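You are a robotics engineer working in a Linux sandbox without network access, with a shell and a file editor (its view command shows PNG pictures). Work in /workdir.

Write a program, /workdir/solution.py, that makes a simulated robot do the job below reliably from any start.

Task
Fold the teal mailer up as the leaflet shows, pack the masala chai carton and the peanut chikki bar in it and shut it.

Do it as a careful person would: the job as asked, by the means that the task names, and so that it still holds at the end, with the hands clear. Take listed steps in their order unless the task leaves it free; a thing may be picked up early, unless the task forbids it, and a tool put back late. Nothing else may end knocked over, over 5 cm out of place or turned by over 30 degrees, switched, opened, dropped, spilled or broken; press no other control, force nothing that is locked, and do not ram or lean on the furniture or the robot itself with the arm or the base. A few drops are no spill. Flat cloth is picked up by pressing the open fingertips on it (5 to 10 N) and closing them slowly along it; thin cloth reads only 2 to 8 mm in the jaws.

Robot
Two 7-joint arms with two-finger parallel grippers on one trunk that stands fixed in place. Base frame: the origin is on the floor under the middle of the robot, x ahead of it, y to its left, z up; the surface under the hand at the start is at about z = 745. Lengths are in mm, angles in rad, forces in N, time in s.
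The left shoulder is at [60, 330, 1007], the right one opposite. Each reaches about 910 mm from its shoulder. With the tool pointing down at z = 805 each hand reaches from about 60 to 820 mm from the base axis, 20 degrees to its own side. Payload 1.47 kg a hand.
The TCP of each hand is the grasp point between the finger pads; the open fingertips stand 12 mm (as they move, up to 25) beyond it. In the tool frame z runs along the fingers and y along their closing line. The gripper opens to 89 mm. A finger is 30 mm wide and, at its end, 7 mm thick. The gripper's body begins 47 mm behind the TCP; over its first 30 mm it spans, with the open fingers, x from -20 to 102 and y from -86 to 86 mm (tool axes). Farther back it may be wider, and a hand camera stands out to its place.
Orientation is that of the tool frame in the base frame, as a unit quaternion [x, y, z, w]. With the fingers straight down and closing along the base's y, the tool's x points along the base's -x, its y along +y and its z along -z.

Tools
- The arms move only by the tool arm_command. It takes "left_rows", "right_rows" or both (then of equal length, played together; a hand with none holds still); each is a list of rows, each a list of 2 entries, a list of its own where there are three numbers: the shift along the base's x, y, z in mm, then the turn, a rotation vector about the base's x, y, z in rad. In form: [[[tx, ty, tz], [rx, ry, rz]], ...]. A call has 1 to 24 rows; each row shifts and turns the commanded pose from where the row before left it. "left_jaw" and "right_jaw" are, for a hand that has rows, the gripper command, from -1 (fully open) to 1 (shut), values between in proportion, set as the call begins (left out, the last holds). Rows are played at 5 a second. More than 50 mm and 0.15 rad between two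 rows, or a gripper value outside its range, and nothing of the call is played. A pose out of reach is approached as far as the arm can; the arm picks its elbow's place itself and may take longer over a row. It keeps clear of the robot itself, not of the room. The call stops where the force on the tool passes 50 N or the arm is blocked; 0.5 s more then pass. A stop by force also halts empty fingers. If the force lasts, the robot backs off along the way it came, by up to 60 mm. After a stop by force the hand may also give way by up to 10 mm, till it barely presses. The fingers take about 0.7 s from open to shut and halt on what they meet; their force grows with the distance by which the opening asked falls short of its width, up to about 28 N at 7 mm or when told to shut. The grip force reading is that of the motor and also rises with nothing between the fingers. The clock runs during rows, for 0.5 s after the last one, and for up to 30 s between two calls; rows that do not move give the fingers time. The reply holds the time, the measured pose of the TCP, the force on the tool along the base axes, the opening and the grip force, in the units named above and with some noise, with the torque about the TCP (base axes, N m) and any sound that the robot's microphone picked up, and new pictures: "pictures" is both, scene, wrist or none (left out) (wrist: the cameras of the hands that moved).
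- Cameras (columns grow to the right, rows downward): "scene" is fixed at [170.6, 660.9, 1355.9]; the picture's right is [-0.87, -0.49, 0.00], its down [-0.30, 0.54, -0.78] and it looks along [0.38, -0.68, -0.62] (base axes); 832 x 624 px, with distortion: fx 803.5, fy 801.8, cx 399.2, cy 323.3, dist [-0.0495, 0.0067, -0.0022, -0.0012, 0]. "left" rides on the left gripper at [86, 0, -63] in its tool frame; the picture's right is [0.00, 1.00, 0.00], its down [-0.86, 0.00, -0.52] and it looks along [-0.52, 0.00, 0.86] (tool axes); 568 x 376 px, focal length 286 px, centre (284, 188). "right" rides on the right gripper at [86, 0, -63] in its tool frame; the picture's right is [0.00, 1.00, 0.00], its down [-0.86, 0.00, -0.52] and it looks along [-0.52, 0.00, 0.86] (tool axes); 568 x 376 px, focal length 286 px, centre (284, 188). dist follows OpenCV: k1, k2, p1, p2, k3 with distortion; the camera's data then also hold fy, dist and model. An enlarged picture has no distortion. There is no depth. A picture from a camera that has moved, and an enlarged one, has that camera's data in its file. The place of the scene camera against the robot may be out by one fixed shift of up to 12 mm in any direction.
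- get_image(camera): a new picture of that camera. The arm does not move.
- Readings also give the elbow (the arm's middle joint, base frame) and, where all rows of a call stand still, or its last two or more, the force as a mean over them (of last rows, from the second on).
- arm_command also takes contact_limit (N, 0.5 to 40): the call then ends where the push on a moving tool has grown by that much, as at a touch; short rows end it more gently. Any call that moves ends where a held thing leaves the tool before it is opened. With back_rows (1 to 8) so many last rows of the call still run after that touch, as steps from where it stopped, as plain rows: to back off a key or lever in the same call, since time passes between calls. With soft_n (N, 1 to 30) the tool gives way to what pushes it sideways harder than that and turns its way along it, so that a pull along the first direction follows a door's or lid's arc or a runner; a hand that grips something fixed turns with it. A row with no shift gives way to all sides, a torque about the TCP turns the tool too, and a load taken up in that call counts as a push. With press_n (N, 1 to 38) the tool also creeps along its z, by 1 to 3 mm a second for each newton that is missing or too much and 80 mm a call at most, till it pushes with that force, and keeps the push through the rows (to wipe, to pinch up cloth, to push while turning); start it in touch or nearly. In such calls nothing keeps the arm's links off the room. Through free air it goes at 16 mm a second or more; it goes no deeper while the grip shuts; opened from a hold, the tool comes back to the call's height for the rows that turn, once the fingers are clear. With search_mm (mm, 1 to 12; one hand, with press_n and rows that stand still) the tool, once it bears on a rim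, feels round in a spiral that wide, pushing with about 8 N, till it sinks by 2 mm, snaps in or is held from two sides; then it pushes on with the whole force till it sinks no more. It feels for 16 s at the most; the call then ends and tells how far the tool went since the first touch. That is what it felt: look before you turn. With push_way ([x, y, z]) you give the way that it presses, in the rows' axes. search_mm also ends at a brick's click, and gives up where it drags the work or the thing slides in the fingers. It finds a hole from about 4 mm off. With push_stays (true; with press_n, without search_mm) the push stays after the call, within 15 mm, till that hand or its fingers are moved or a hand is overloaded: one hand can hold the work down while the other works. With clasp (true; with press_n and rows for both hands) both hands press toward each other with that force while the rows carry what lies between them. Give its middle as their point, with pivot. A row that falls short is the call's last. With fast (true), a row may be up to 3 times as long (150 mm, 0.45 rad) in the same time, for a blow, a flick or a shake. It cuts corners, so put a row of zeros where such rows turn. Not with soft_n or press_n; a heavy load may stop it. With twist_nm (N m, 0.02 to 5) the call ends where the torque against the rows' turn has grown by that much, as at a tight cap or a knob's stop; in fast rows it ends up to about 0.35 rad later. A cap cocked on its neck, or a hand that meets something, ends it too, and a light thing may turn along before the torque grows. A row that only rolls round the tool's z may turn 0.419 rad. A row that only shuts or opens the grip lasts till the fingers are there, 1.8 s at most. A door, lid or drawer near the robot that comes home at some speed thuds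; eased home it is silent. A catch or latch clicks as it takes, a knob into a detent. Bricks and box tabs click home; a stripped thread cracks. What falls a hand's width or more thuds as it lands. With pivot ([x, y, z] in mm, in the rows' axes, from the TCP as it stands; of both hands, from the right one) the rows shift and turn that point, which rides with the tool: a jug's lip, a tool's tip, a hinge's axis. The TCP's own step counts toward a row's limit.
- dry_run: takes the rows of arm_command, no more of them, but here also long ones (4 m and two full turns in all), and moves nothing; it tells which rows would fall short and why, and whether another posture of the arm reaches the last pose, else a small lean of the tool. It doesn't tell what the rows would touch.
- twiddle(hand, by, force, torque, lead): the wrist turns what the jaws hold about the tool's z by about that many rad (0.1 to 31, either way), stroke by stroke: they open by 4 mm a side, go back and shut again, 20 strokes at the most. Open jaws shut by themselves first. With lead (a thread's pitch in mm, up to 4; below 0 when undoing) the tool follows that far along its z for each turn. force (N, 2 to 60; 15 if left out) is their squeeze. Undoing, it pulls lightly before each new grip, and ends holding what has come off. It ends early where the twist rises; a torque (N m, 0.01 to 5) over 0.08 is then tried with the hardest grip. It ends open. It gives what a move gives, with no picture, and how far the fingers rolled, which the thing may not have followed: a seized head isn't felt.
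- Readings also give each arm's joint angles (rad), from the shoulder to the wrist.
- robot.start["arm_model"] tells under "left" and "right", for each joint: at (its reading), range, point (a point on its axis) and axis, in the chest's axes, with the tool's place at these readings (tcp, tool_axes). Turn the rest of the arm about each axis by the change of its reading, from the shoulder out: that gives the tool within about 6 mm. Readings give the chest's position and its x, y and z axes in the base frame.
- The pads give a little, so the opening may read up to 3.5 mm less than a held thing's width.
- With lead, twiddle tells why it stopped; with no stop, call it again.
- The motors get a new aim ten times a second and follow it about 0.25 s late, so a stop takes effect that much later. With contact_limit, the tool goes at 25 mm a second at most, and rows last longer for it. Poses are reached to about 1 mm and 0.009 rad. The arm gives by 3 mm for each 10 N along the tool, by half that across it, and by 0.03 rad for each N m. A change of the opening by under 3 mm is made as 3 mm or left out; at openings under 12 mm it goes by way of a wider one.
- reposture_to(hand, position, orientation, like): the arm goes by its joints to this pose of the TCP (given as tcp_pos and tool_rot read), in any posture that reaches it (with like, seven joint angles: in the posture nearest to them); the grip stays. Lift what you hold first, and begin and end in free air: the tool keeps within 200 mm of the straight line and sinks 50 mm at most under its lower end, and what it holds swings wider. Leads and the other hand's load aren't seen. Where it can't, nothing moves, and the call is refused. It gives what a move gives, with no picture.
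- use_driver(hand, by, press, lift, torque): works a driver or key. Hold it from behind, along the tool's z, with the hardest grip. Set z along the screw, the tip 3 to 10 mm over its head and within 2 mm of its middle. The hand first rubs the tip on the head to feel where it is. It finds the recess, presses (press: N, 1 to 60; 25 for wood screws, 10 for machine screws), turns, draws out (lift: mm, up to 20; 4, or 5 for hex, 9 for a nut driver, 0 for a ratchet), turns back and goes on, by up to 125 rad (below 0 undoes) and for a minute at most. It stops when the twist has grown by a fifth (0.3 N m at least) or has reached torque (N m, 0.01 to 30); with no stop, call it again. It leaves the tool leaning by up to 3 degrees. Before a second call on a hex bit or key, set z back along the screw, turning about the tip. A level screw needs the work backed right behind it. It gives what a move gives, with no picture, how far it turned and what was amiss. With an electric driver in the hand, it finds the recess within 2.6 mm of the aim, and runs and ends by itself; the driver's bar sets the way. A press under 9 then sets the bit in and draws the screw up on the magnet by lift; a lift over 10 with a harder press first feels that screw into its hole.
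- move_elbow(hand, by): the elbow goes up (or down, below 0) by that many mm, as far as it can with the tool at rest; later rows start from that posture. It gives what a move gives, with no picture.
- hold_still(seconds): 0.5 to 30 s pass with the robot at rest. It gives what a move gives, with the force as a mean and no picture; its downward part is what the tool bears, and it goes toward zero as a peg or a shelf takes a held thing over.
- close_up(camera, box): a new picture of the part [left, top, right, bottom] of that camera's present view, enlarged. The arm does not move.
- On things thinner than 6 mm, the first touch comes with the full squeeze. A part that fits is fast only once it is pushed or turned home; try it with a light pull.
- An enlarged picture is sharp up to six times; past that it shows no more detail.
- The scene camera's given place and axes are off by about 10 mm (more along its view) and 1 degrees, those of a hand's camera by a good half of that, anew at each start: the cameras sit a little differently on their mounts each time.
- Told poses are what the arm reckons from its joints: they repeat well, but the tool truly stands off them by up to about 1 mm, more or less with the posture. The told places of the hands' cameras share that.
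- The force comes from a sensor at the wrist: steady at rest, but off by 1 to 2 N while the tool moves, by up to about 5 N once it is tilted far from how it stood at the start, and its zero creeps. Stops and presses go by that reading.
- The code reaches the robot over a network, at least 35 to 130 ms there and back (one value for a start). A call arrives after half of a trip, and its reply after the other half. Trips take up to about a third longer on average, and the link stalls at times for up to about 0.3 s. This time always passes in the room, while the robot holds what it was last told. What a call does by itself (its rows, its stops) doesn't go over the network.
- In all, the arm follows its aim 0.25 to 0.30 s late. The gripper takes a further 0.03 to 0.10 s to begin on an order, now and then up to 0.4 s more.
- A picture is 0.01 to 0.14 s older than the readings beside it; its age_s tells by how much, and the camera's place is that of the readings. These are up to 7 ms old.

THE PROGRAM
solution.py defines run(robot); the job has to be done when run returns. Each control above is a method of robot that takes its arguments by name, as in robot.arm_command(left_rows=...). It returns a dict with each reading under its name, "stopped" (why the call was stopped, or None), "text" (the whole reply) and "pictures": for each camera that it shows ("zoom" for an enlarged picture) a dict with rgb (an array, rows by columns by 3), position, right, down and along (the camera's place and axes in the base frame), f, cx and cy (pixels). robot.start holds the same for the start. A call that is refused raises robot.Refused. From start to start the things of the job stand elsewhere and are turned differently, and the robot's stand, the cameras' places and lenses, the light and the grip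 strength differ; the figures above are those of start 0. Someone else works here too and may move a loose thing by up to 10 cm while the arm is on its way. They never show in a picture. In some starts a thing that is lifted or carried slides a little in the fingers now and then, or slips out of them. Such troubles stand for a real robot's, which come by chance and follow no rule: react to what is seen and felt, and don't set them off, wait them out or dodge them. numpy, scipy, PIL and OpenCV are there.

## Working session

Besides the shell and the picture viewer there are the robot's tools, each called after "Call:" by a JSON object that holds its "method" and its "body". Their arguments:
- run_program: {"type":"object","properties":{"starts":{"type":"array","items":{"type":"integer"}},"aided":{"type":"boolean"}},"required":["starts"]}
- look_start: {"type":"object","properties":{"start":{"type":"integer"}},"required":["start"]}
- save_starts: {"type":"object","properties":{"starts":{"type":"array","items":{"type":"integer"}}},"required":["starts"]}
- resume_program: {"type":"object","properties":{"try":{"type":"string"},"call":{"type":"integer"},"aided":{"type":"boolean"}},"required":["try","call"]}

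Start 0 reads:
clock: 0.0
left_tcp_pos: [396.6, 238.0, 1052.8]
left_tool_rot: [0.002, 1.0, 0.0, -0.001]
left_wrist_force: [0.0, 0.0, 0.0]
left_ft_torque: [0.0, 0.0, 0.0]
left_opening: 88.8
left_grasp_force: 0.1
left_joint angles: [0.829, -0.499, -0.443, 2.213, -0.208, 1.391, -2.672]
left_elbow: [9.9, 417.9, 1287.1]
right_tcp_pos: [451.2, -102.7, 1045.4]
right_tool_rot: [-0.001, 1.0, 0.0, 0.0]
right_wrist_force: [0.0, 0.0, 0.0]
right_ft_torque: [0.0, 0.0, 0.0]
right_opening: 88.8
right_grasp_force: 0.0
right_joint angles: [0.546, -0.093, -0.019, 1.918, -0.002, 1.316, -2.615]
right_elbow: [82.0, -318.0, 1304.1]
chest position: [0.0, -0.0, 1007.0]
chest axes: [[1.0, 0.0005, 0.0], [-0.0005, 1.0, 0.0], [0.0, 0.0, 1.0]]
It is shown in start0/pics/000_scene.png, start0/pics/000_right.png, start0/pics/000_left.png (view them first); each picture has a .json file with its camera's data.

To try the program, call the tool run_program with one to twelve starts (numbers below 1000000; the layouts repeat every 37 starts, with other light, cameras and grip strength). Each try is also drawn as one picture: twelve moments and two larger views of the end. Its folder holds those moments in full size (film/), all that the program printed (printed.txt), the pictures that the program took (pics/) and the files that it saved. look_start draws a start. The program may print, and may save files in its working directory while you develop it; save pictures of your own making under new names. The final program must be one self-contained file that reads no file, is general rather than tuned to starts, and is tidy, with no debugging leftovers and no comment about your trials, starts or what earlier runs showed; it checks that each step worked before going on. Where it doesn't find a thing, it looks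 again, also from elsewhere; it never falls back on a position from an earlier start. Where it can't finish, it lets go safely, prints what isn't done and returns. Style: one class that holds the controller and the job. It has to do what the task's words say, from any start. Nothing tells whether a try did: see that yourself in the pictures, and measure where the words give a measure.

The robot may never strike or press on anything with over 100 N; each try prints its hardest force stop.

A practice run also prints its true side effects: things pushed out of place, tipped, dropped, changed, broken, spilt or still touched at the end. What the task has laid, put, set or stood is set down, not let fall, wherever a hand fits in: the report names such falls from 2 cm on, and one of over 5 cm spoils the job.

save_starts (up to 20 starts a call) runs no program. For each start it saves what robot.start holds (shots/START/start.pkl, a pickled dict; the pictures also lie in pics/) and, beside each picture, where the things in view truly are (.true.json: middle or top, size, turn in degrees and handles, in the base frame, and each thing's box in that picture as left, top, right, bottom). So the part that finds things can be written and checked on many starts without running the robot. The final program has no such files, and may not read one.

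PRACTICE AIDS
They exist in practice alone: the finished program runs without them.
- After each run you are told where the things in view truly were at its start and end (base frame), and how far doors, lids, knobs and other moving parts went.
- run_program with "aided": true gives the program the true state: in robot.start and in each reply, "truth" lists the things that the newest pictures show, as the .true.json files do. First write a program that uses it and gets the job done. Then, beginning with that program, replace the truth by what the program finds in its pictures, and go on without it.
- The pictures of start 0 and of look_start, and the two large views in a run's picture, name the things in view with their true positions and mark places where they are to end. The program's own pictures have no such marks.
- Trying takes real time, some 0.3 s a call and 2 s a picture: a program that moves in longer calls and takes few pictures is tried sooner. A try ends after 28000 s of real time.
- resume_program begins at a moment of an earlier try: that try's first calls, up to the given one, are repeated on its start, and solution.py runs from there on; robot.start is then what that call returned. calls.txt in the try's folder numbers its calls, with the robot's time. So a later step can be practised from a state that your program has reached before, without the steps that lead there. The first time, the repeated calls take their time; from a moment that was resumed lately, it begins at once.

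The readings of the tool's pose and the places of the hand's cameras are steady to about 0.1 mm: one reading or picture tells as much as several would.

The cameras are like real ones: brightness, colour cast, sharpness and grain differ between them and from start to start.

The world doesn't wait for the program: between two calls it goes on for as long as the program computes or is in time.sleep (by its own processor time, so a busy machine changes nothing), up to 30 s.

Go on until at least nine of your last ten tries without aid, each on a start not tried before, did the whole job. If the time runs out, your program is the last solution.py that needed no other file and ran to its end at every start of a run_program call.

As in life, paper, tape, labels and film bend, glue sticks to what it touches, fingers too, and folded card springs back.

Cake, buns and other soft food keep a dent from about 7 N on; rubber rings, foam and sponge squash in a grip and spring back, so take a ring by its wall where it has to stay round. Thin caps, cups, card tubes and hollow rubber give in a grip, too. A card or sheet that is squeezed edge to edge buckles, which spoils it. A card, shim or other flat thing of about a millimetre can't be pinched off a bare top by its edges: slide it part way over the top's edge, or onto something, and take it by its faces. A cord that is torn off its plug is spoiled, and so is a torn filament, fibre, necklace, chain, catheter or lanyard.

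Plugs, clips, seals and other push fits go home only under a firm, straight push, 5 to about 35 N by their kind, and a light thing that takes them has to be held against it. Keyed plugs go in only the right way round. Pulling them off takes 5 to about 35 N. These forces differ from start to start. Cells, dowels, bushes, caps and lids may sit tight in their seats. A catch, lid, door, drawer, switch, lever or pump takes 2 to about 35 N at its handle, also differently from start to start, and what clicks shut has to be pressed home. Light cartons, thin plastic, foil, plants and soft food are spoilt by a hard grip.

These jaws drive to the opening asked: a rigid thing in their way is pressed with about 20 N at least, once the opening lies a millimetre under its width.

```bash
cd /workdir && ls -laR . | head -50 && cat start0/pics/*.json && nproc && free -g && python3 -c "import numpy, scipy, cv2, PIL; print(numpy.__version__, scipy.__version__, cv2.__version__, PIL.__version__)"; pip list 2>/dev/null
```

```text
.:
total 16
drwxr-xr-x  4 agent agent 4096 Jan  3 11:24 .
drwxr-xr-x 22 root  root  4096 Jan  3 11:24 ..
drwxr-xr-x  2 agent agent 4096 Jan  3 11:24 pics
drwxr-xr-x  3 agent agent 4096 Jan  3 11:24 start0

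./pics:
total 8
drwxr-xr-x 2 agent agent 4096 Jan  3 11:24 .
drwxr-xr-x 4 agent agent 4096 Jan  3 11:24 ..

./start0:
total 12
drwxr-xr-x 3 agent agent 4096 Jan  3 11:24 .
drwxr-xr-x 4 agent agent 4096 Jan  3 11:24 ..
drwxr-xr-x 2 agent agent 4096 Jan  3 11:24 pics

./start0/pics:
total 1240
drwxr-xr-x 2 agent agent   4096 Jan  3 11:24 .
drwxr-xr-x 3 agent agent   4096 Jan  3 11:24 ..
-rw-r--r-- 1 agent agent    194 Jan  1  1970 000_left.json
-rw-r--r-- 1 agent agent 301419 Jan  1  1970 000_left.png
-rw-r--r-- 1 agent agent    193 Jan  1  1970 000_right.json
-rw-r--r-- 1 agent agent 269351 Jan  1  1970 000_right.png
-rw-r--r-- 1 agent agent    275 Jan  1  1970 000_scene.json
-rw-r--r-- 1 agent agent 672441 Jan  1  1970 000_scene.png
{"position": [310.3, 238.1, 1116.2], "right": [0.0021, 1.0, -0.0014], "down": [0.8576, -0.0011, 0.5143], "along": [0.5143, -0.0023, -0.8576], "f": 285.9, "cx": 284.0, "cy": 188.0, "age_s": 0.02}{"position": [364.9, -102.3, 1107.8], "right": [-0.002, 1.0, -0.0004], "down": [0.8563, 0.002, 0.5164], "along": [0.5164, 0.0006, -0.8563], "f": 285.9, "cx": 284.0, "cy": 188.0, "age_s": 0.021}{"position": [170.6, 660.9, 1355.9], "right": [-0.8724, -0.4888, 0.0], "down": [-0.3031, 0.5408, -0.7846], "along": [0.3836, -0.6845, -0.62], "f": 803.5, "cx": 399.2, "cy": 323.3, "fy": 801.8, "dist": [-0.0495, 0.0067, -0.0022, -0.0012, 0], "model": "radial", "age_s": 0.024}2
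               total        used        free      shared  buff/cache   available
Mem:               3           0           3           0           0           3
Swap:              0           0           0
2.3.5 1.16.1 4.12.0 12.3.0
```

View /workdir/start0/pics/000_scene.png

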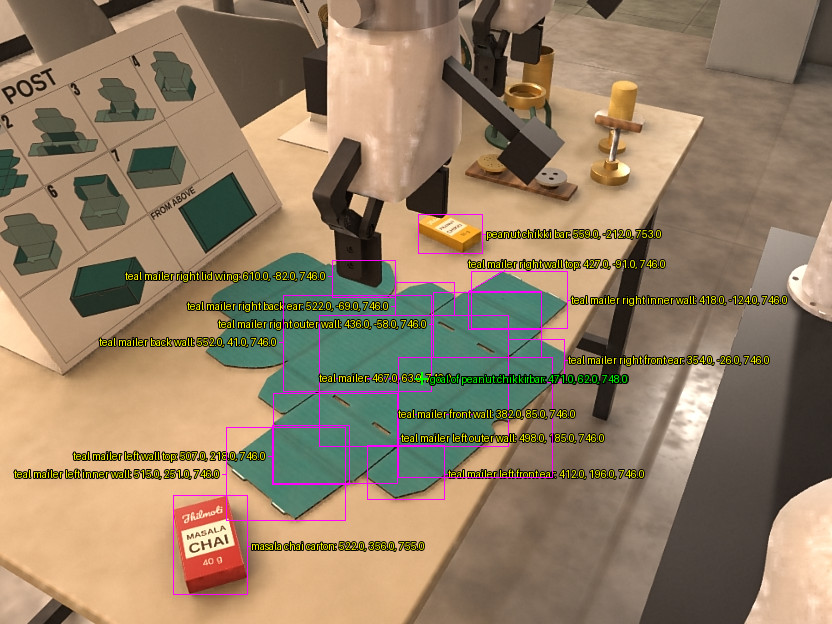

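View /workdir/start0/pics/000_right.png

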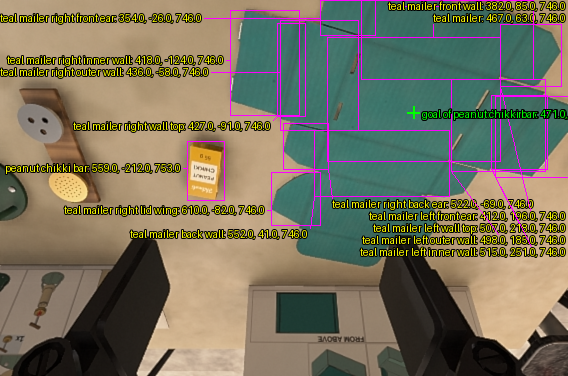

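View /workdir/start0/pics/000_left.png

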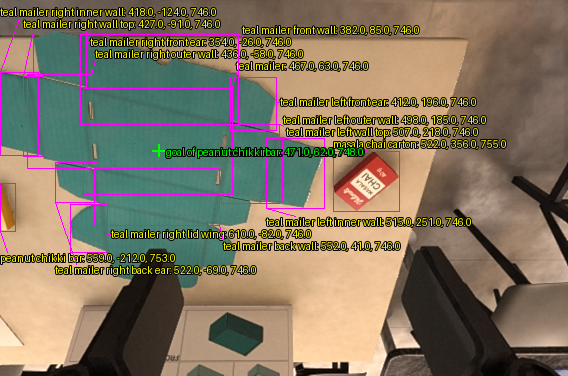

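Call:
{"method": "save_starts", "body": {"starts": [0,1,2,3,4,5,6,7,8,9,10,11,12,13,14,15,16,17,18,19]}}

```text
shots/0: start.pkl, pics/000_scene.true.json, pics/000_right.true.json, pics/000_left.true.json
shots/1: start.pkl, pics/000_scene.true.json, pics/000_right.true.json, pics/000_left.true.json
shots/2: start.pkl, pics/000_scene.true.json, pics/000_right.true.json, pics/000_left.true.json
shots/3: start.pkl, pics/000_scene.true.json, pics/000_right.true.json, pics/000_left.true.json
shots/4: start.pkl, pics/000_scene.true.json, pics/000_right.true.json, pics/000_left.true.json
shots/5: start.pkl, pics/000_scene.true.json, pics/000_right.true.json, pics/000_left.true.json
shots/6: start.pkl, pics/000_scene.true.json, pics/000_right.true.json, pics/000_left.true.json
shots/7: start.pkl, pics/000_scene.true.json, pics/000_right.true.json, pics/000_left.true.json
shots/8: start.pkl, pics/000_scene.true.json, pics/000_right.true.json, pics/000_left.true.json
shots/9: start.pkl, pics/000_scene.true.json, pics/000_right.true.json, pics/000_left.true.json
shots/10: start.pkl, pics/000_scene.true.json, pics/000_right.true.json, pics/000_left.true.json
shots/11: start.pkl, pics/000_scene.true.json, pics/000_right.true.json, pics/000_left.true.json
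shots/12: start.pkl, pics/000_scene.true.json, pics/000_right.true.json, pics/000_left.true.json
shots/13: start.pkl, pics/000_scene.true.json, pics/000_right.true.json, pics/000_left.true.json
shots/14: start.pkl, pics/000_scene.true.json, pics/000_right.true.json, pics/000_left.true.json
shots/15: start.pkl, pics/000_scene.true.json, pics/000_right.true.json, pics/000_left.true.json
shots/16: start.pkl, pics/000_scene.true.json, pics/000_right.true.json, pics/000_left.true.json
shots/17: start.pkl, pics/000_scene.true.json, pics/000_right.true.json, pics/000_left.true.json
shots/18: start.pkl, pics/000_scene.true.json, pics/000_right.true.json, pics/000_left.true.json
shots/19: start.pkl, pics/000_scene.true.json, pics/000_right.true.json, pics/000_left.true.json
```

Call:
{"method": "save_starts", "body": {"starts": [20,21,22,23,24,25,26,27,28,29,30,31,32,33,34,35,36]}}

```text
shots/20: start.pkl, pics/000_scene.true.json, pics/000_right.true.json, pics/000_left.true.json
shots/21: start.pkl, pics/000_scene.true.json, pics/000_right.true.json, pics/000_left.true.json
shots/22: start.pkl, pics/000_scene.true.json, pics/000_right.true.json, pics/000_left.true.json
shots/23: start.pkl, pics/000_scene.true.json, pics/000_right.true.json, pics/000_left.true.json
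shots/24: start.pkl, pics/000_scene.true.json, pics/000_right.true.json, pics/000_left.true.json
shots/25: start.pkl, pics/000_scene.true.json, pics/000_right.true.json, pics/000_left.true.json
shots/26: start.pkl, pics/000_scene.true.json, pics/000_right.true.json, pics/000_left.true.json
shots/27: start.pkl, pics/000_scene.true.json, pics/000_right.true.json, pics/000_left.true.json
shots/28: start.pkl, pics/000_scene.true.json, pics/000_right.true.json, pics/000_left.true.json
shots/29: start.pkl, pics/000_scene.true.json, pics/000_right.true.json, pics/000_left.true.json
shots/30: start.pkl, pics/000_scene.true.json, pics/000_right.true.json, pics/000_left.true.json
shots/31: start.pkl, pics/000_scene.true.json, pics/000_right.true.json, pics/000_left.true.json
shots/32: start.pkl, pics/000_scene.true.json, pics/000_right.true.json, pics/000_left.true.json
shots/33: start.pkl, pics/000_scene.true.json, pics/000_right.true.json, pics/000_left.true.json
shots/34: start.pkl, pics/000_scene.true.json, pics/000_right.true.json, pics/000_left.true.json
shots/35: start.pkl, pics/000_scene.true.json, pics/000_right.true.json, pics/000_left.true.json
shots/36: start.pkl, pics/000_scene.true.json, pics/000_right.true.json, pics/000_left.true.json
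```

```bash
cd /workdir && ls -R shots/0 && cat shots/0/pics/000_scene.true.json && python3 -c "
import pickle
d=pickle.load(open('shots/0/start.pkl','rb'))
for k,v in d.items():
    if k=='pictures':
        for c,p in v.items(): print(c,{kk:(vv if kk!='rgb' else vv.shape) for kk,vv in p.items()})
    else: print(k,repr(v))
"
```

```text
shots/0:
pics
start.pkl

shots/0/pics:
000_left.json
000_left.png
000_left.true.json
000_right.json
000_right.png
000_right.true.json
000_scene.json
000_scene.png
000_scene.true.json
{"time_s": 0.0, "things": [{"name": "teal mailer", "centre": [467.0, 63.0, 746.0], "size": [186.0, 113.0, 3.0], "yaw": -104.0, "tilt": 0, "foot_top_z": [745.0, 748.0], "box": [319, 315, 508, 446]}, {"name": "masala chai carton", "centre": [522.0, 356.0, 755.0], "size": [50.0, 80.0, 20.0], "yaw": -132.0, "tilt": 0, "foot_top_z": [745.0, 765.0], "box": [173, 495, 247, 594]}, {"name": "teal mailer inside", "top": [471.0, 62.0, 748.0], "size": [142.0, 86.0], "yaw": -104.0}, {"name": "peanut chikki bar", "centre": [559.0, -212.0, 753.0], "size": [42.0, 80.0, 17.0], "yaw": -103.0, "tilt": 0, "foot_top_z": [745.0, 762.0], "box": [418, 214, 482, 253]}, {"name": "teal mailer right wall top", "centre": [427.0, -91.0, 746.0], "moves": "turns", "axis": [-0.97, 0.25, 0.0], "pivot": [428.0, -88.0, 746.0], "now": 0.0, "shut_open": [90.0, 0.0], "box": [468, 291, 541, 329]}, {"name": "teal mailer right inner wall", "centre": [418.0, -124.0, 746.0], "handles": [[413.0, -147.0, 746.0]], "moves": "turns", "axis": [-0.97, 0.25, 0.0], "pivot": [426.0, -94.0, 746.0], "now": 0.0, "shut_open": [90.0, 0.0], "box": [471, 271, 567, 328]}, {"name": "teal mailer right outer wall", "centre": [436.0, -58.0, 746.0], "moves": "turns", "axis": [-0.97, 0.25, 0.0], "pivot": [444.0, -27.0, 746.0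], "now": -0.0, "shut_open": [90.0, 0.0], "box": [433, 292, 541, 357]}, {"name": "teal mailer right back ear", "centre": [522.0, -69.0, 746.0], "handles": [[513.0, -87.0, 746.0]], "moves": "turns", "axis": [-0.97, 0.25, 0.0], "pivot": [530.0, -46.0, 746.0], "now": 0.0, "shut_open": [90.0, 0.0], "box": [395, 282, 454, 315]}, {"name": "teal mailer left front ear", "centre": [412.0, 196.0, 746.0], "handles": [[420.0, 214.0, 746.0]], "moves": "turns", "axis": [0.97, -0.25, 0.0], "pivot": [403.0, 173.0, 746.0], "now": -0.0, "shut_open": [90.0, 0.0], "box": [367, 445, 444, 499]}, {"name": "teal mailer right front ear", "centre": [354.0, -26.0, 746.0], "handles": [[353.0, -46.0, 746.0]], "moves": "turns", "axis": [-0.97, 0.25, 0.0], "pivot": [358.0, -1.0, 746.0], "now": -0.0, "shut_open": [90.0, 0.0], "box": [508, 339, 564, 382]}, {"name": "teal mailer left wall top", "centre": [507.0, 218.0, 746.0], "moves": "turns", "axis": [0.97, -0.25, 0.0], "pivot": [506.0, 215.0, 746.0], "now": 0.0, "shut_open": [90.0, 0.0], "box": [272, 425, 349, 484]}, {"name": "teal mailer left outer wall", "centre": [498.0, 185.0, 746.0], "moves": "turns", "axis": [0.97, -0.25, 0.0], "pivot": [490.0, 154.0, 746.0], "now": -0.0, "shut_open": [90.0, 0.0], "box": [273, 393, 397, 483]}, {"name": "teal mailer left inner wall", "centre": [515.0, 251.0, 746.0], "handles": [[521.0, 274.0, 746.0]], "moves": "turns", "axis": [0.97, -0.25, 0.0], "pivot": [508.0, 221.0, 746.0], "now": 0.0, "shut_open": [90.0, 0.0], "box": [226, 427, 345, 520]}, {"name": "teal mailer right lid wing", "centre": [610.0, -82.0, 746.0], "handles": [[615.0, -107.0, 746.0]], "moves": "turns", "axis": [-0.97, 0.25, 0.0], "pivot": [614.0, -59.0, 746.0], "now": 0.0, "shut_open": [90.0, 0.0], "box": [332, 260, 395, 297]}, {"name": "teal mailer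 front wall", "centre": [382.0, 85.0, 746.0], "moves": "turns", "axis": [0.25, 0.97, 0.0], "pivot": [412.0, 78.0, 746.0], "now": 0.0, "shut_open": [90.0, 0.0], "box": [398, 357, 552, 477]}, {"name": "teal mailer back wall", "centre": [552.0, 41.0, 746.0], "moves": "turns", "axis": [-0.25, -0.97, 0.0], "pivot": [522.0, 49.0, 746.0], "now": -0.0, "shut_open": [90.0, 0.0], "box": [283, 295, 431, 391]}]}stopped None
text 'clock: 0.0\nleft_tcp_pos: [396.6, 238.0, 1052.8]\nleft_tool_rot: [0.002, 1.0, 0.0, -0.001]\nleft_wrist_force: [0.0, 0.0, 0.0]\nleft_ft_torque: [0.0, 0.0, 0.0]\nleft_opening: 88.8\nleft_grasp_force: 0.1\nleft_joint angles: [0.829, -0.499, -0.443, 2.213, -0.208, 1.391, -2.672]\nleft_elbow: [9.9, 417.9, 1287.1]\nright_tcp_pos: [451.2, -102.7, 1045.4]\nright_tool_rot: [-0.001, 1.0, 0.0, 0.0]\nright_wrist_force: [0.0, 0.0, 0.0]\nright_ft_torque: [0.0, 0.0, 0.0]\nright_opening: 88.8\nright_grasp_force: 0.0\nright_joint angles: [0.546, -0.093, -0.019, 1.918, -0.002, 1.316, -2.615]\nright_elbow: [82.0, -318.0, 1304.1]\nchest position: [0.0, -0.0, 1007.0]\nchest axes: [[1.0, 0.0005, 0.0], [-0.0005, 1.0, 0.0], [0.0, 0.0, 1.0]]'
clock 0.0
left_tcp_pos [396.6, 238.0, 1052.8]
left_tool_rot [0.002, 1.0, 0.0, -0.001]
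left_wrist_force [0.0, 0.0, 0.0]
left_ft_torque [0.0, 0.0, 0.0]
left_opening 88.8
left_grasp_force 0.1
left_joint angles [0.829, -0.499, -0.443, 2.213, -0.208, 1.391, -2.672]
left_elbow [9.9, 417.9, 1287.1]
right_tcp_pos [451.2, -102.7, 1045.4]
right_tool_rot [-0.001, 1.0, 0.0, 0.0]
right_wrist_force [0.0, 0.0, 0.0]
right_ft_torque [0.0, 0.0, 0.0]
right_opening 88.8
right_grasp_force 0.0
right_joint angles [0.546, -0.093, -0.019, 1.918, -0.002, 1.316, -2.615]
right_elbow [82.0, -318.0, 1304.1]
chest position [0.0, -0.0, 1007.0]
chest axes [[1.0, 0.0005, 0.0], [-0.0005, 1.0, 0.0], [0.0, 0.0, 1.0]]
scene {'position': array([ 170.6,  660.9, 1355.9]), 'right': array([-0.8724, -0.4888,  0.    ]), 'down': array([-0.3031,  0.5408, -0.7846]), 'along': array([ 0.3836, -0.6845, -0.62  ]), 'f': 803.5, 'cx': 399.2, 'cy': 323.3, 'fy': 801.8, 'dist': array([-0.0495,  0.0067, -0.0022, -0.0012,  0.    ]), 'model': 'radial', 'age_s': 0.024, 'rgb': (624, 832, 3)}
right {'position': array([ 364.9, -102.3, 1107.8]), 'right': array([-2.e-03,  1.e+00, -4.e-04]), 'down': array([0.8563, 0.002 , 0.5164]), 'along': array([ 5.164e-01,  6.000e-04, -8.563e-01]), 'f': 285.9, 'cx': 284.0, 'cy': 188.0, 'age_s': 0.021, 'rgb': (376, 568, 3)}
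left {'position': array([ 310.3,  238.1, 1116.2]), 'right': array([ 0.0021,  1.    , -0.0014]), 'down': array([ 0.8576, -0.0011,  0.5143]), 'along': array([ 0.5143, -0.0023, -0.8576]), 'f': 285.9, 'cx': 284.0, 'cy': 188.0, 'age_s': 0.02, 'rgb': (376, 568, 3)}
arm_model {'left': {'at': [0.82886, -0.49847, -0.44279, 2.21308, -0.20787, 1.39138, -2.67297], 'range': [[-3.05433, 3.05433], [-2.02458, 2.05949], [-3.05433, 3.05433], [-0.05236, 3.15905], [-3.05433, 3.05433], [-1.65806, 3.10669], [-3.05433, 3.05433]], 'point': [[60.0, 330.0, 0.0], [60.0, 330.0, 0.0], [-34.6, 433.2, 257.4], [10.1, 417.7, 280.0], [329.6, 272.5, 292.8], [329.6, 272.5, 292.8], [397.0, 237.9, 195.7]], 'axis': [[0.0, 0.0, -1.0], [0.7371, 0.6757, 0.0], [0.323, -0.3524, -0.8783], [0.4118, 0.888, -0.2048], [-0.8758, 0.4477, 0.1804], [0.4549, 0.8905, -0.0018], [0.0025, 0.0007, 1.0]], 'slides': [False, False, False, False, False, False, False], 'tcp': [396.6, 237.8, 45.9], 'tool_axes': [[-1.0, 0.0036, 0.0025], [0.0036, 1.0, -0.0007], [-0.0025, -0.0007, -1.0]]}, 'right': {'at': [0.54559, -0.0918, -0.01868, 1.91777, -0.00192, 1.31598, -2.61468], 'range': [[-3.05433, 3.05433], [-2.02458, 2.05949], [-3.05433, 3.05433], [-0.05236, 3.15905], [-3.05433, 3.05433], [-1.65806, 3.10669], [-3.05433, 3.05433]], 'point': [[60.0, -330.0, 0.0], [60.0, -330.0, 0.0], [37.0, -344.0, 291.8], [82.2, -317.7, 296.6], [385.6, -141.1, 285.1], [385.6, -141.1, 285.1], [451.2, -102.9, 188.1]], 'axis': [[0.0, 0.0, 1.0], [-0.519, 0.8548, 0.0], [-0.0784, -0.0476, 0.9958], [-0.5029, 0.8643, 0.0017], [0.8361, 0.487, -0.2524], [-0.5034, 0.8641, -0.0001], [-0.0002, -0.0002, -1.0]], 'slides': [False, False, False, False, False, False, False], 'tcp': [451.2, -102.9, 38.3], 'tool_axes': [[-1.0, -0.0005, 0.0002], [-0.0005, 1.0, -0.0002], [-0.0002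, -0.0002, -1.0]]}}
```

```bash
cd /workdir && python3 -c "
import json,glob
for s in range(37):
    th={}
    for c in ['scene','left','right']:
        for t in json.load(open(f'shots/{s}/pics/000_{c}.true.json'))['things']:
            th[t['name']]=t
    m=th.get('teal mailer')
    out=f'{s} '
    for n,t in th.items():
        if 'moves' in t: continue
        out+=f\"| {n} {t.get('centre',t.get('top'))} {t['size']} {t['yaw']} \"
    print(out)
"
python3 -c "
import pickle,numpy as np
from PIL import Image
ims=[pickle.load(open(f'/workdir/shots/{s}/start.pkl','rb'))['pictures']['scene']['rgb'] for s in range(37)]
import os
os.makedirs('/workdir/v',exist_ok=True)
for k in range(0,37,6):
    sub=ims[k:k+6]
    while len(sub)<6: sub.append(sub[0]*0)
    Image.fromarray(np.vstack([np.hstack(sub[:3]),np.hstack(sub[3:])])).resize((1872,936)).save(f'/workdir/v/scenes{k}.png')
"
```

```text
0 | teal mailer [467.0, 63.0, 746.0] [186.0, 113.0, 3.0] -104.0 | masala chai carton [522.0, 356.0, 755.0] [50.0, 80.0, 20.0] -132.0 | teal mailer inside [471.0, 62.0, 748.0] [142.0, 86.0] -104.0 | peanut chikki bar [559.0, -212.0, 753.0] [42.0, 80.0, 17.0] -103.0 
1 | teal mailer [499.0, 17.0, 746.0] [186.0, 113.0, 3.0] -91.0 | masala chai carton [552.0, 314.0, 755.0] [50.0, 80.0, 20.0] 96.0 | teal mailer inside [503.0, 17.0, 748.0] [142.0, 86.0] -91.0 | peanut chikki bar [422.0, -359.0, 753.0] [42.0, 80.0, 17.0] 166.0 
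2 | teal mailer [551.0, 100.0, 746.0] [186.0, 113.0, 3.0] -101.0 | masala chai carton [453.0, 362.0, 755.0] [50.0, 80.0, 20.0] -7.0 | teal mailer inside [555.0, 99.0, 748.0] [142.0, 86.0] -101.0 | peanut chikki bar [613.0, -182.0, 753.0] [42.0, 80.0, 17.0] 176.0 | steel gathiya die [636.0, -323.0, 767.0] [51.0, 51.0, 4.0] 12.0 
3 | teal mailer [430.0, 121.0, 746.0] [186.0, 113.0, 3.0] -80.0 | masala chai carton [429.0, 418.0, 755.0] [50.0, 80.0, 20.0] -45.0 | teal mailer inside [434.0, 122.0, 748.0] [142.0, 86.0] -80.0 | peanut chikki bar [511.0, -142.0, 753.0] [42.0, 80.0, 17.0] 32.0 
4 | teal mailer [551.0, -55.0, 746.0] [186.0, 113.0, 3.0] -68.0 | masala chai carton [615.0, 310.0, 755.0] [50.0, 80.0, 20.0] 63.0 | teal mailer inside [554.0, -54.0, 748.0] [142.0, 86.0] -68.0 | peanut chikki bar [641.0, -349.0, 753.0] [42.0, 80.0, 17.0] -93.0 | press cap [482.0, -567.0, 793.0] [70.0, 60.0, 96.0] 2.0 | press piston [511.0, -661.0, 760.0] [45.0, 45.0, 31.0] 2.0 | gram flour dough [536.0, -770.0, 781.0] [43.0, 42.0, 66.0] 2.0 | steel gathiya die [547.0, -480.0, 767.0] [51.0, 51.0, 4.0] 2.0 
5 | teal mailer [576.0, 81.0, 746.0] [186.0, 113.0, 3.0] -2.0 | masala chai carton [397.0, 399.0, 755.0] [50.0, 80.0, 20.0] 147.0 | teal mailer inside [576.0, 85.0, 748.0] [142.0, 86.0] -2.0 | peanut chikki bar [741.0, -54.0, 753.0] [42.0, 80.0, 17.0] -80.0 | steel gathiya die [594.0, -342.0, 767.0] [51.0, 51.0, 4.0] 11.0 
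6 | teal mailer [558.0, -160.0, 746.0] [186.0, 113.0, 3.0] -173.0 | masala chai carton [577.0, 68.0, 755.0] [50.0, 80.0, 20.0] 52.0 | teal mailer inside [558.0, -164.0, 748.0] [142.0, 86.0] -173.0 | peanut chikki bar [512.0, -495.0, 753.0] [42.0, 80.0, 17.0] 137.0 
7 | teal mailer [573.0, 71.0, 746.0] [186.0, 113.0, 3.0] -86.0 | masala chai carton [653.0, 342.0, 755.0] [50.0, 80.0, 20.0] 38.0 | teal mailer inside [577.0, 72.0, 748.0] [142.0, 86.0] -86.0 | peanut chikki bar [643.0, -303.0, 753.0] [42.0, 80.0, 17.0] 165.0 
8 | teal mailer [525.0, -143.0, 746.0] [186.0, 113.0, 3.0] -81.0 | masala chai carton [672.0, 97.0, 755.0] [50.0, 80.0, 20.0] 68.0 | teal mailer inside [529.0, -143.0, 748.0] [142.0, 86.0] -81.0 | peanut chikki bar [392.0, -536.0, 753.0] [42.0, 80.0, 17.0] 92.0 | press cap [361.0, -702.0, 793.0] [70.0, 60.0, 96.0] -11.0 | press piston [367.0, -800.0, 760.0] [45.0, 45.0, 31.0] -11.0 | gram flour dough [365.0, -911.0, 781.0] [43.0, 42.0, 66.0] -11.0 | dough saucer [365.0, -911.0, 749.0] [88.0, 84.0, 8.0] -11.0 | steel gathiya die [445.0, -632.0, 767.0] [51.0, 51.0, 4.0] -11.0 
9 | teal mailer [630.0, 253.0, 746.0] [186.0, 113.0, 3.0] 129.0 | masala chai carton [363.0, 408.0, 755.0] [50.0, 80.0, 20.0] -151.0 | teal mailer inside [627.0, 251.0, 748.0] [142.0, 86.0] 129.0 | peanut chikki bar [594.0, -69.0, 753.0] [42.0, 80.0, 17.0] -72.0 
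10 | teal mailer [490.0, -145.0, 746.0] [186.0, 113.0, 3.0] 23.0 | masala chai carton [648.0, 185.0, 755.0] [50.0, 80.0, 20.0] -177.0 | teal mailer inside [488.0, -141.0, 748.0] [142.0, 86.0] 23.0 | peanut chikki bar [654.0, -408.0, 753.0] [42.0, 80.0, 17.0] 127.0 
11 | teal mailer [475.0, -18.0, 746.0] [186.0, 113.0, 3.0] -109.0 | masala chai carton [479.0, 277.0, 755.0] [50.0, 80.0, 20.0] -63.0 | teal mailer inside [479.0, -19.0, 748.0] [142.0, 86.0] -109.0 | peanut chikki bar [570.0, -272.0, 753.0] [42.0, 80.0, 17.0] -136.0 | brass sev die [458.0, -519.0, 767.0] [51.0, 51.0, 4.0] -13.0 | die rest [414.0, -509.0, 755.0] [44.0, 170.0, 20.0] -103.0 | steel gathiya die [369.0, -498.0, 767.0] [51.0, 51.0, 4.0] -13.0 
12 | teal mailer [501.0, -71.0, 746.0] [186.0, 113.0, 3.0] -88.0 | masala chai carton [713.0, 207.0, 755.0] [50.0, 80.0, 20.0] -19.0 | teal mailer inside [505.0, -70.0, 748.0] [142.0, 86.0] -88.0 | peanut chikki bar [578.0, -376.0, 753.0] [42.0, 80.0, 17.0] 127.0 | steel gathiya die [478.0, -568.0, 767.0] [51.0, 51.0, 4.0] 0.0 | die rest [524.0, -568.0, 755.0] [44.0, 170.0, 20.0] -90.0 | brass sev die [570.0, -568.0, 767.0] [51.0, 51.0, 4.0] 0.0 
13 | teal mailer [475.0, 133.0, 746.0] [186.0, 113.0, 3.0] -93.0 | masala chai carton [646.0, 397.0, 755.0] [50.0, 80.0, 20.0] -128.0 | teal mailer inside [479.0, 133.0, 748.0] [142.0, 86.0] -93.0 | peanut chikki bar [660.0, -247.0, 753.0] [42.0, 80.0, 17.0] -52.0 
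14 | teal mailer [626.0, -206.0, 746.0] [186.0, 113.0, 3.0] -16.0 | masala chai carton [604.0, 148.0, 755.0] [50.0, 80.0, 20.0] 115.0 | teal mailer inside [627.0, -202.0, 748.0] [142.0, 86.0] -16.0 | peanut chikki bar [512.0, -489.0, 753.0] [42.0, 80.0, 17.0] 11.0 | steel gathiya die [455.0, -641.0, 767.0] [51.0, 51.0, 4.0] -13.0 | die rest [500.0, -651.0, 755.0] [44.0, 170.0, 20.0] -103.0 
15 | teal mailer [468.0, -189.0, 746.0] [186.0, 113.0, 3.0] -115.0 | masala chai carton [602.0, 97.0, 755.0] [50.0, 80.0, 20.0] -87.0 | teal mailer inside [471.0, -191.0, 748.0] [142.0, 86.0] -115.0 | peanut chikki bar [510.0, -519.0, 753.0] [42.0, 80.0, 17.0] -110.0 
16 | teal mailer [515.0, 84.0, 746.0] [186.0, 113.0, 3.0] -106.0 | masala chai carton [527.0, 375.0, 755.0] [50.0, 80.0, 20.0] -120.0 | teal mailer inside [518.0, 83.0, 748.0] [142.0, 86.0] -106.0 | peanut chikki bar [600.0, -195.0, 753.0] [42.0, 80.0, 17.0] -76.0 | steel gathiya die [586.0, -353.0, 767.0] [51.0, 51.0, 4.0] 8.0 
17 | teal mailer [575.0, 19.0, 746.0] [186.0, 113.0, 3.0] -99.0 | masala chai carton [744.0, 335.0, 755.0] [50.0, 80.0, 20.0] 49.0 | teal mailer inside [579.0, 18.0, 748.0] [142.0, 86.0] -99.0 | peanut chikki bar [786.0, -186.0, 753.0] [42.0, 80.0, 17.0] -90.0 | steel gathiya die [648.0, -475.0, 767.0] [51.0, 51.0, 4.0] 9.0 
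18 | teal mailer [564.0, -215.0, 746.0] [186.0, 113.0, 3.0] -82.0 | masala chai carton [667.0, 37.0, 755.0] [50.0, 80.0, 20.0] -138.0 | teal mailer inside [568.0, -215.0, 748.0] [142.0, 86.0] -82.0 | peanut chikki bar [512.0, -503.0, 753.0] [42.0, 80.0, 17.0] 46.0 | steel gathiya die [452.0, -678.0, 767.0] [51.0, 51.0, 4.0] -13.0 | press cap [366.0, -746.0, 793.0] [70.0, 60.0, 96.0] -13.0 | die rest [497.0, -688.0, 755.0] [44.0, 170.0, 20.0] -103.0 | brass sev die [542.0, -699.0, 767.0] [51.0, 51.0, 4.0] -13.0 
19 | teal mailer [600.0, -124.0, 746.0] [186.0, 113.0, 3.0] -113.0 | masala chai carton [594.0, 158.0, 755.0] [50.0, 80.0, 20.0] -50.0 | teal mailer inside [604.0, -125.0, 748.0] [142.0, 86.0] -113.0 | peanut chikki bar [705.0, -414.0, 753.0] [42.0, 80.0, 17.0] -124.0 | press cap [462.0, -657.0, 793.0] [70.0, 60.0, 96.0] -8.0 | press piston [473.0, -754.0, 760.0] [45.0, 45.0, 31.0] -8.0 | steel gathiya die [542.0, -582.0, 767.0] [51.0, 51.0, 4.0] -8.0 | gram flour dough [477.0, -866.0, 781.0] [43.0, 42.0, 66.0] -8.0 | dough saucer [477.0, -866.0, 749.0] [88.0, 84.0, 8.0] -8.0 | die rest [588.0, -589.0, 755.0] [44.0, 170.0, 20.0] -98.0 
20 | teal mailer [566.0, 132.0, 746.0] [186.0, 113.0, 3.0] -70.0 | masala chai carton [568.0, 456.0, 755.0] [50.0, 80.0, 20.0] 178.0 | teal mailer inside [570.0, 134.0, 748.0] [142.0, 86.0] -70.0 | peanut chikki bar [551.0, -203.0, 753.0] [42.0, 80.0, 17.0] 62.0 
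21 | teal mailer [548.0, 174.0, 746.0] [186.0, 113.0, 3.0] -65.0 | masala chai carton [781.0, 437.0, 755.0] [50.0, 80.0, 20.0] -151.0 | teal mailer inside [552.0, 176.0, 748.0] [142.0, 86.0] -65.0 | peanut chikki bar [543.0, -177.0, 753.0] [42.0, 80.0, 17.0] 159.0 
22 | teal mailer [504.0, 25.0, 746.0] [186.0, 113.0, 3.0] -70.0 | masala chai carton [403.0, 276.0, 755.0] [50.0, 80.0, 20.0] -46.0 | teal mailer inside [508.0, 26.0, 748.0] [142.0, 86.0] -70.0 | peanut chikki bar [577.0, -299.0, 753.0] [42.0, 80.0, 17.0] 33.0 
23 | teal mailer [534.0, 1.0, 746.0] [186.0, 113.0, 3.0] -83.0 | masala chai carton [489.0, 298.0, 755.0] [50.0, 80.0, 20.0] 132.0 | teal mailer inside [538.0, 2.0, 748.0] [142.0, 86.0] -83.0 | peanut chikki bar [522.0, -315.0, 753.0] [42.0, 80.0, 17.0] 162.0 | steel gathiya die [540.0, -490.0, 767.0] [51.0, 51.0, 4.0] 0.0 
24 | teal mailer [439.0, 132.0, 746.0] [186.0, 113.0, 3.0] -61.0 | masala chai carton [487.0, 424.0, 755.0] [50.0, 80.0, 20.0] 78.0 | teal mailer inside [443.0, 134.0, 748.0] [142.0, 86.0] -61.0 | peanut chikki bar [690.0, -132.0, 753.0] [42.0, 80.0, 17.0] -96.0 
25 | teal mailer [441.0, 142.0, 746.0] [186.0, 113.0, 3.0] -80.0 | masala chai carton [408.0, 447.0, 755.0] [50.0, 80.0, 20.0] 103.0 | teal mailer inside [445.0, 143.0, 748.0] [142.0, 86.0] -80.0 | peanut chikki bar [586.0, -125.0, 753.0] [42.0, 80.0, 17.0] 63.0 
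26 | teal mailer [559.0, -95.0, 746.0] [186.0, 113.0, 3.0] -73.0 | masala chai carton [558.0, 185.0, 755.0] [50.0, 80.0, 20.0] -26.0 | teal mailer inside [563.0, -94.0, 748.0] [142.0, 86.0] -73.0 | peanut chikki bar [747.0, -260.0, 753.0] [42.0, 80.0, 17.0] 136.0 | press cap [491.0, -636.0, 793.0] [70.0, 60.0, 96.0] -5.0 | press piston [508.0, -733.0, 760.0] [45.0, 45.0, 31.0] -5.0 | steel gathiya die [566.0, -557.0, 767.0] [51.0, 51.0, 4.0] -5.0 | gram flour dough [519.0, -844.0, 781.0] [43.0, 42.0, 66.0] -5.0 
27 | teal mailer [482.0, 11.0, 746.0] [186.0, 113.0, 3.0] 58.0 | masala chai carton [401.0, 319.0, 755.0] [50.0, 80.0, 20.0] -142.0 | teal mailer inside [478.0, 13.0, 748.0] [142.0, 86.0] 58.0 | peanut chikki bar [687.0, -219.0, 753.0] [42.0, 80.0, 17.0] 49.0 | gram flour dough [571.0, -671.0, 781.0] [43.0, 42.0, 66.0] 13.0 | press piston [528.0, -569.0, 760.0] [45.0, 45.0, 31.0] 13.0 | press cap [483.0, -481.0, 793.0] [70.0, 60.0, 96.0] 13.0 | dough saucer [571.0, -671.0, 749.0] [88.0, 84.0, 8.0] 13.0 | leaflet [802.0, 156.0, 878.0] [420.0, 193.0, 265.0] -84.0 
28 | teal mailer [538.0, -146.0, 746.0] [186.0, 113.0, 3.0] -86.0 | masala chai carton [729.0, 134.0, 755.0] [50.0, 80.0, 20.0] -54.0 | teal mailer inside [542.0, -146.0, 748.0] [142.0, 86.0] -86.0 | peanut chikki bar [685.0, -402.0, 753.0] [42.0, 80.0, 17.0] 42.0 | steel gathiya die [496.0, -614.0, 767.0] [51.0, 51.0, 4.0] -11.0 | die rest [542.0, -622.0, 755.0] [44.0, 170.0, 20.0] -101.0 | brass sev die [587.0, -631.0, 767.0] [51.0, 51.0, 4.0] -11.0 | press cap [413.0, -684.0, 793.0] [70.0, 60.0, 96.0] -11.0 
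29 | teal mailer [463.0, 126.0, 746.0] [186.0, 113.0, 3.0] -68.0 | masala chai carton [582.0, 377.0, 755.0] [50.0, 80.0, 20.0] 124.0 | teal mailer inside [467.0, 128.0, 748.0] [142.0, 86.0] -68.0 | peanut chikki bar [730.0, -60.0, 753.0] [42.0, 80.0, 17.0] 59.0 | press cap [497.0, -430.0, 793.0] [70.0, 60.0, 96.0] 8.0 | press piston [535.0, -521.0, 760.0] [45.0, 45.0, 31.0] 8.0 | gram flour dough [570.0, -627.0, 781.0] [43.0, 42.0, 66.0] 8.0 | dough saucer [570.0, -627.0, 749.0] [88.0, 84.0, 8.0] 8.0 | steel gathiya die [554.0, -336.0, 767.0] [51.0, 51.0, 4.0] 8.0 
30 | teal mailer [592.0, 90.0, 746.0] [186.0, 113.0, 3.0] -109.0 | masala chai carton [488.0, 336.0, 755.0] [50.0, 80.0, 20.0] 157.0 | teal mailer inside [596.0, 88.0, 748.0] [142.0, 86.0] -109.0 | peanut chikki bar [516.0, -288.0, 753.0] [42.0, 80.0, 17.0] -103.0 | steel gathiya die [578.0, -435.0, 767.0] [51.0, 51.0, 4.0] 2.0 
31 | teal mailer [540.0, 56.0, 746.0] [186.0, 113.0, 3.0] -100.0 | masala chai carton [639.0, 365.0, 755.0] [50.0, 80.0, 20.0] -179.0 | teal mailer inside [544.0, 55.0, 748.0] [142.0, 86.0] -100.0 | peanut chikki bar [508.0, -223.0, 753.0] [42.0, 80.0, 17.0] 107.0 
32 | teal mailer [567.0, -124.0, 746.0] [186.0, 113.0, 3.0] -112.0 | masala chai carton [747.0, 143.0, 755.0] [50.0, 80.0, 20.0] 135.0 | teal mailer inside [571.0, -125.0, 748.0] [142.0, 86.0] -112.0 | peanut chikki bar [661.0, -342.0, 753.0] [42.0, 80.0, 17.0] -100.0 | steel gathiya die [459.0, -597.0, 767.0] [51.0, 51.0, 4.0] -14.0 | die rest [503.0, -609.0, 755.0] [44.0, 170.0, 20.0] -104.0 | brass sev die [548.0, -620.0, 767.0] [51.0, 51.0, 4.0] -14.0 | press cap [371.0, -663.0, 793.0] [70.0, 60.0, 96.0] -14.0 
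33 | teal mailer [531.0, -119.0, 746.0] [186.0, 113.0, 3.0] -54.0 | masala chai carton [497.0, 163.0, 755.0] [50.0, 80.0, 20.0] -12.0 | teal mailer inside [534.0, -117.0, 748.0] [142.0, 86.0] -54.0 | peanut chikki bar [511.0, -390.0, 753.0] [42.0, 80.0, 17.0] -40.0 | steel gathiya die [517.0, -550.0, 767.0] [51.0, 51.0, 4.0] 0.0 
34 | teal mailer [558.0, 47.0, 746.0] [186.0, 113.0, 3.0] -63.0 | masala chai carton [607.0, 357.0, 755.0] [50.0, 80.0, 20.0] -71.0 | teal mailer inside [562.0, 49.0, 748.0] [142.0, 86.0] -63.0 | peanut chikki bar [754.0, -148.0, 753.0] [42.0, 80.0, 17.0] -168.0 | press cap [577.0, -491.0, 793.0] [70.0, 60.0, 96.0] 10.0 | gram flour dough [656.0, -685.0, 781.0] [43.0, 42.0, 66.0] 10.0 | press piston [618.0, -580.0, 760.0] [45.0, 45.0, 31.0] 10.0 | dough saucer [656.0, -685.0, 749.0] [88.0, 84.0, 8.0] 10.0 | steel gathiya die [631.0, -395.0, 767.0] [51.0, 51.0, 4.0] 10.0 | die rest [677.0, -388.0, 755.0] [44.0, 170.0, 20.0] -80.0 | brass sev die [722.0, -380.0, 767.0] [51.0, 51.0, 4.0] 10.0 
35 | teal mailer [474.0, 13.0, 746.0] [186.0, 113.0, 3.0] -59.0 | masala chai carton [701.0, 291.0, 755.0] [50.0, 80.0, 20.0] -164.0 | teal mailer inside [477.0, 15.0, 748.0] [142.0, 86.0] -59.0 | peanut chikki bar [531.0, -336.0, 753.0] [42.0, 80.0, 17.0] 170.0 | steel gathiya die [474.0, -458.0, 767.0] [51.0, 51.0, 4.0] -4.0 | brass sev die [565.0, -464.0, 767.0] [51.0, 51.0, 4.0] -4.0 | die rest [520.0, -461.0, 755.0] [44.0, 170.0, 20.0] -94.0 
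36 | teal mailer [566.0, 167.0, 746.0] [186.0, 113.0, 3.0] -85.0 | masala chai carton [667.0, 432.0, 755.0] [50.0, 80.0, 20.0] 52.0 | teal mailer inside [570.0, 167.0, 748.0] [142.0, 86.0] -85.0 | peanut chikki bar [556.0, -139.0, 753.0] [42.0, 80.0, 17.0] 93.0 
```

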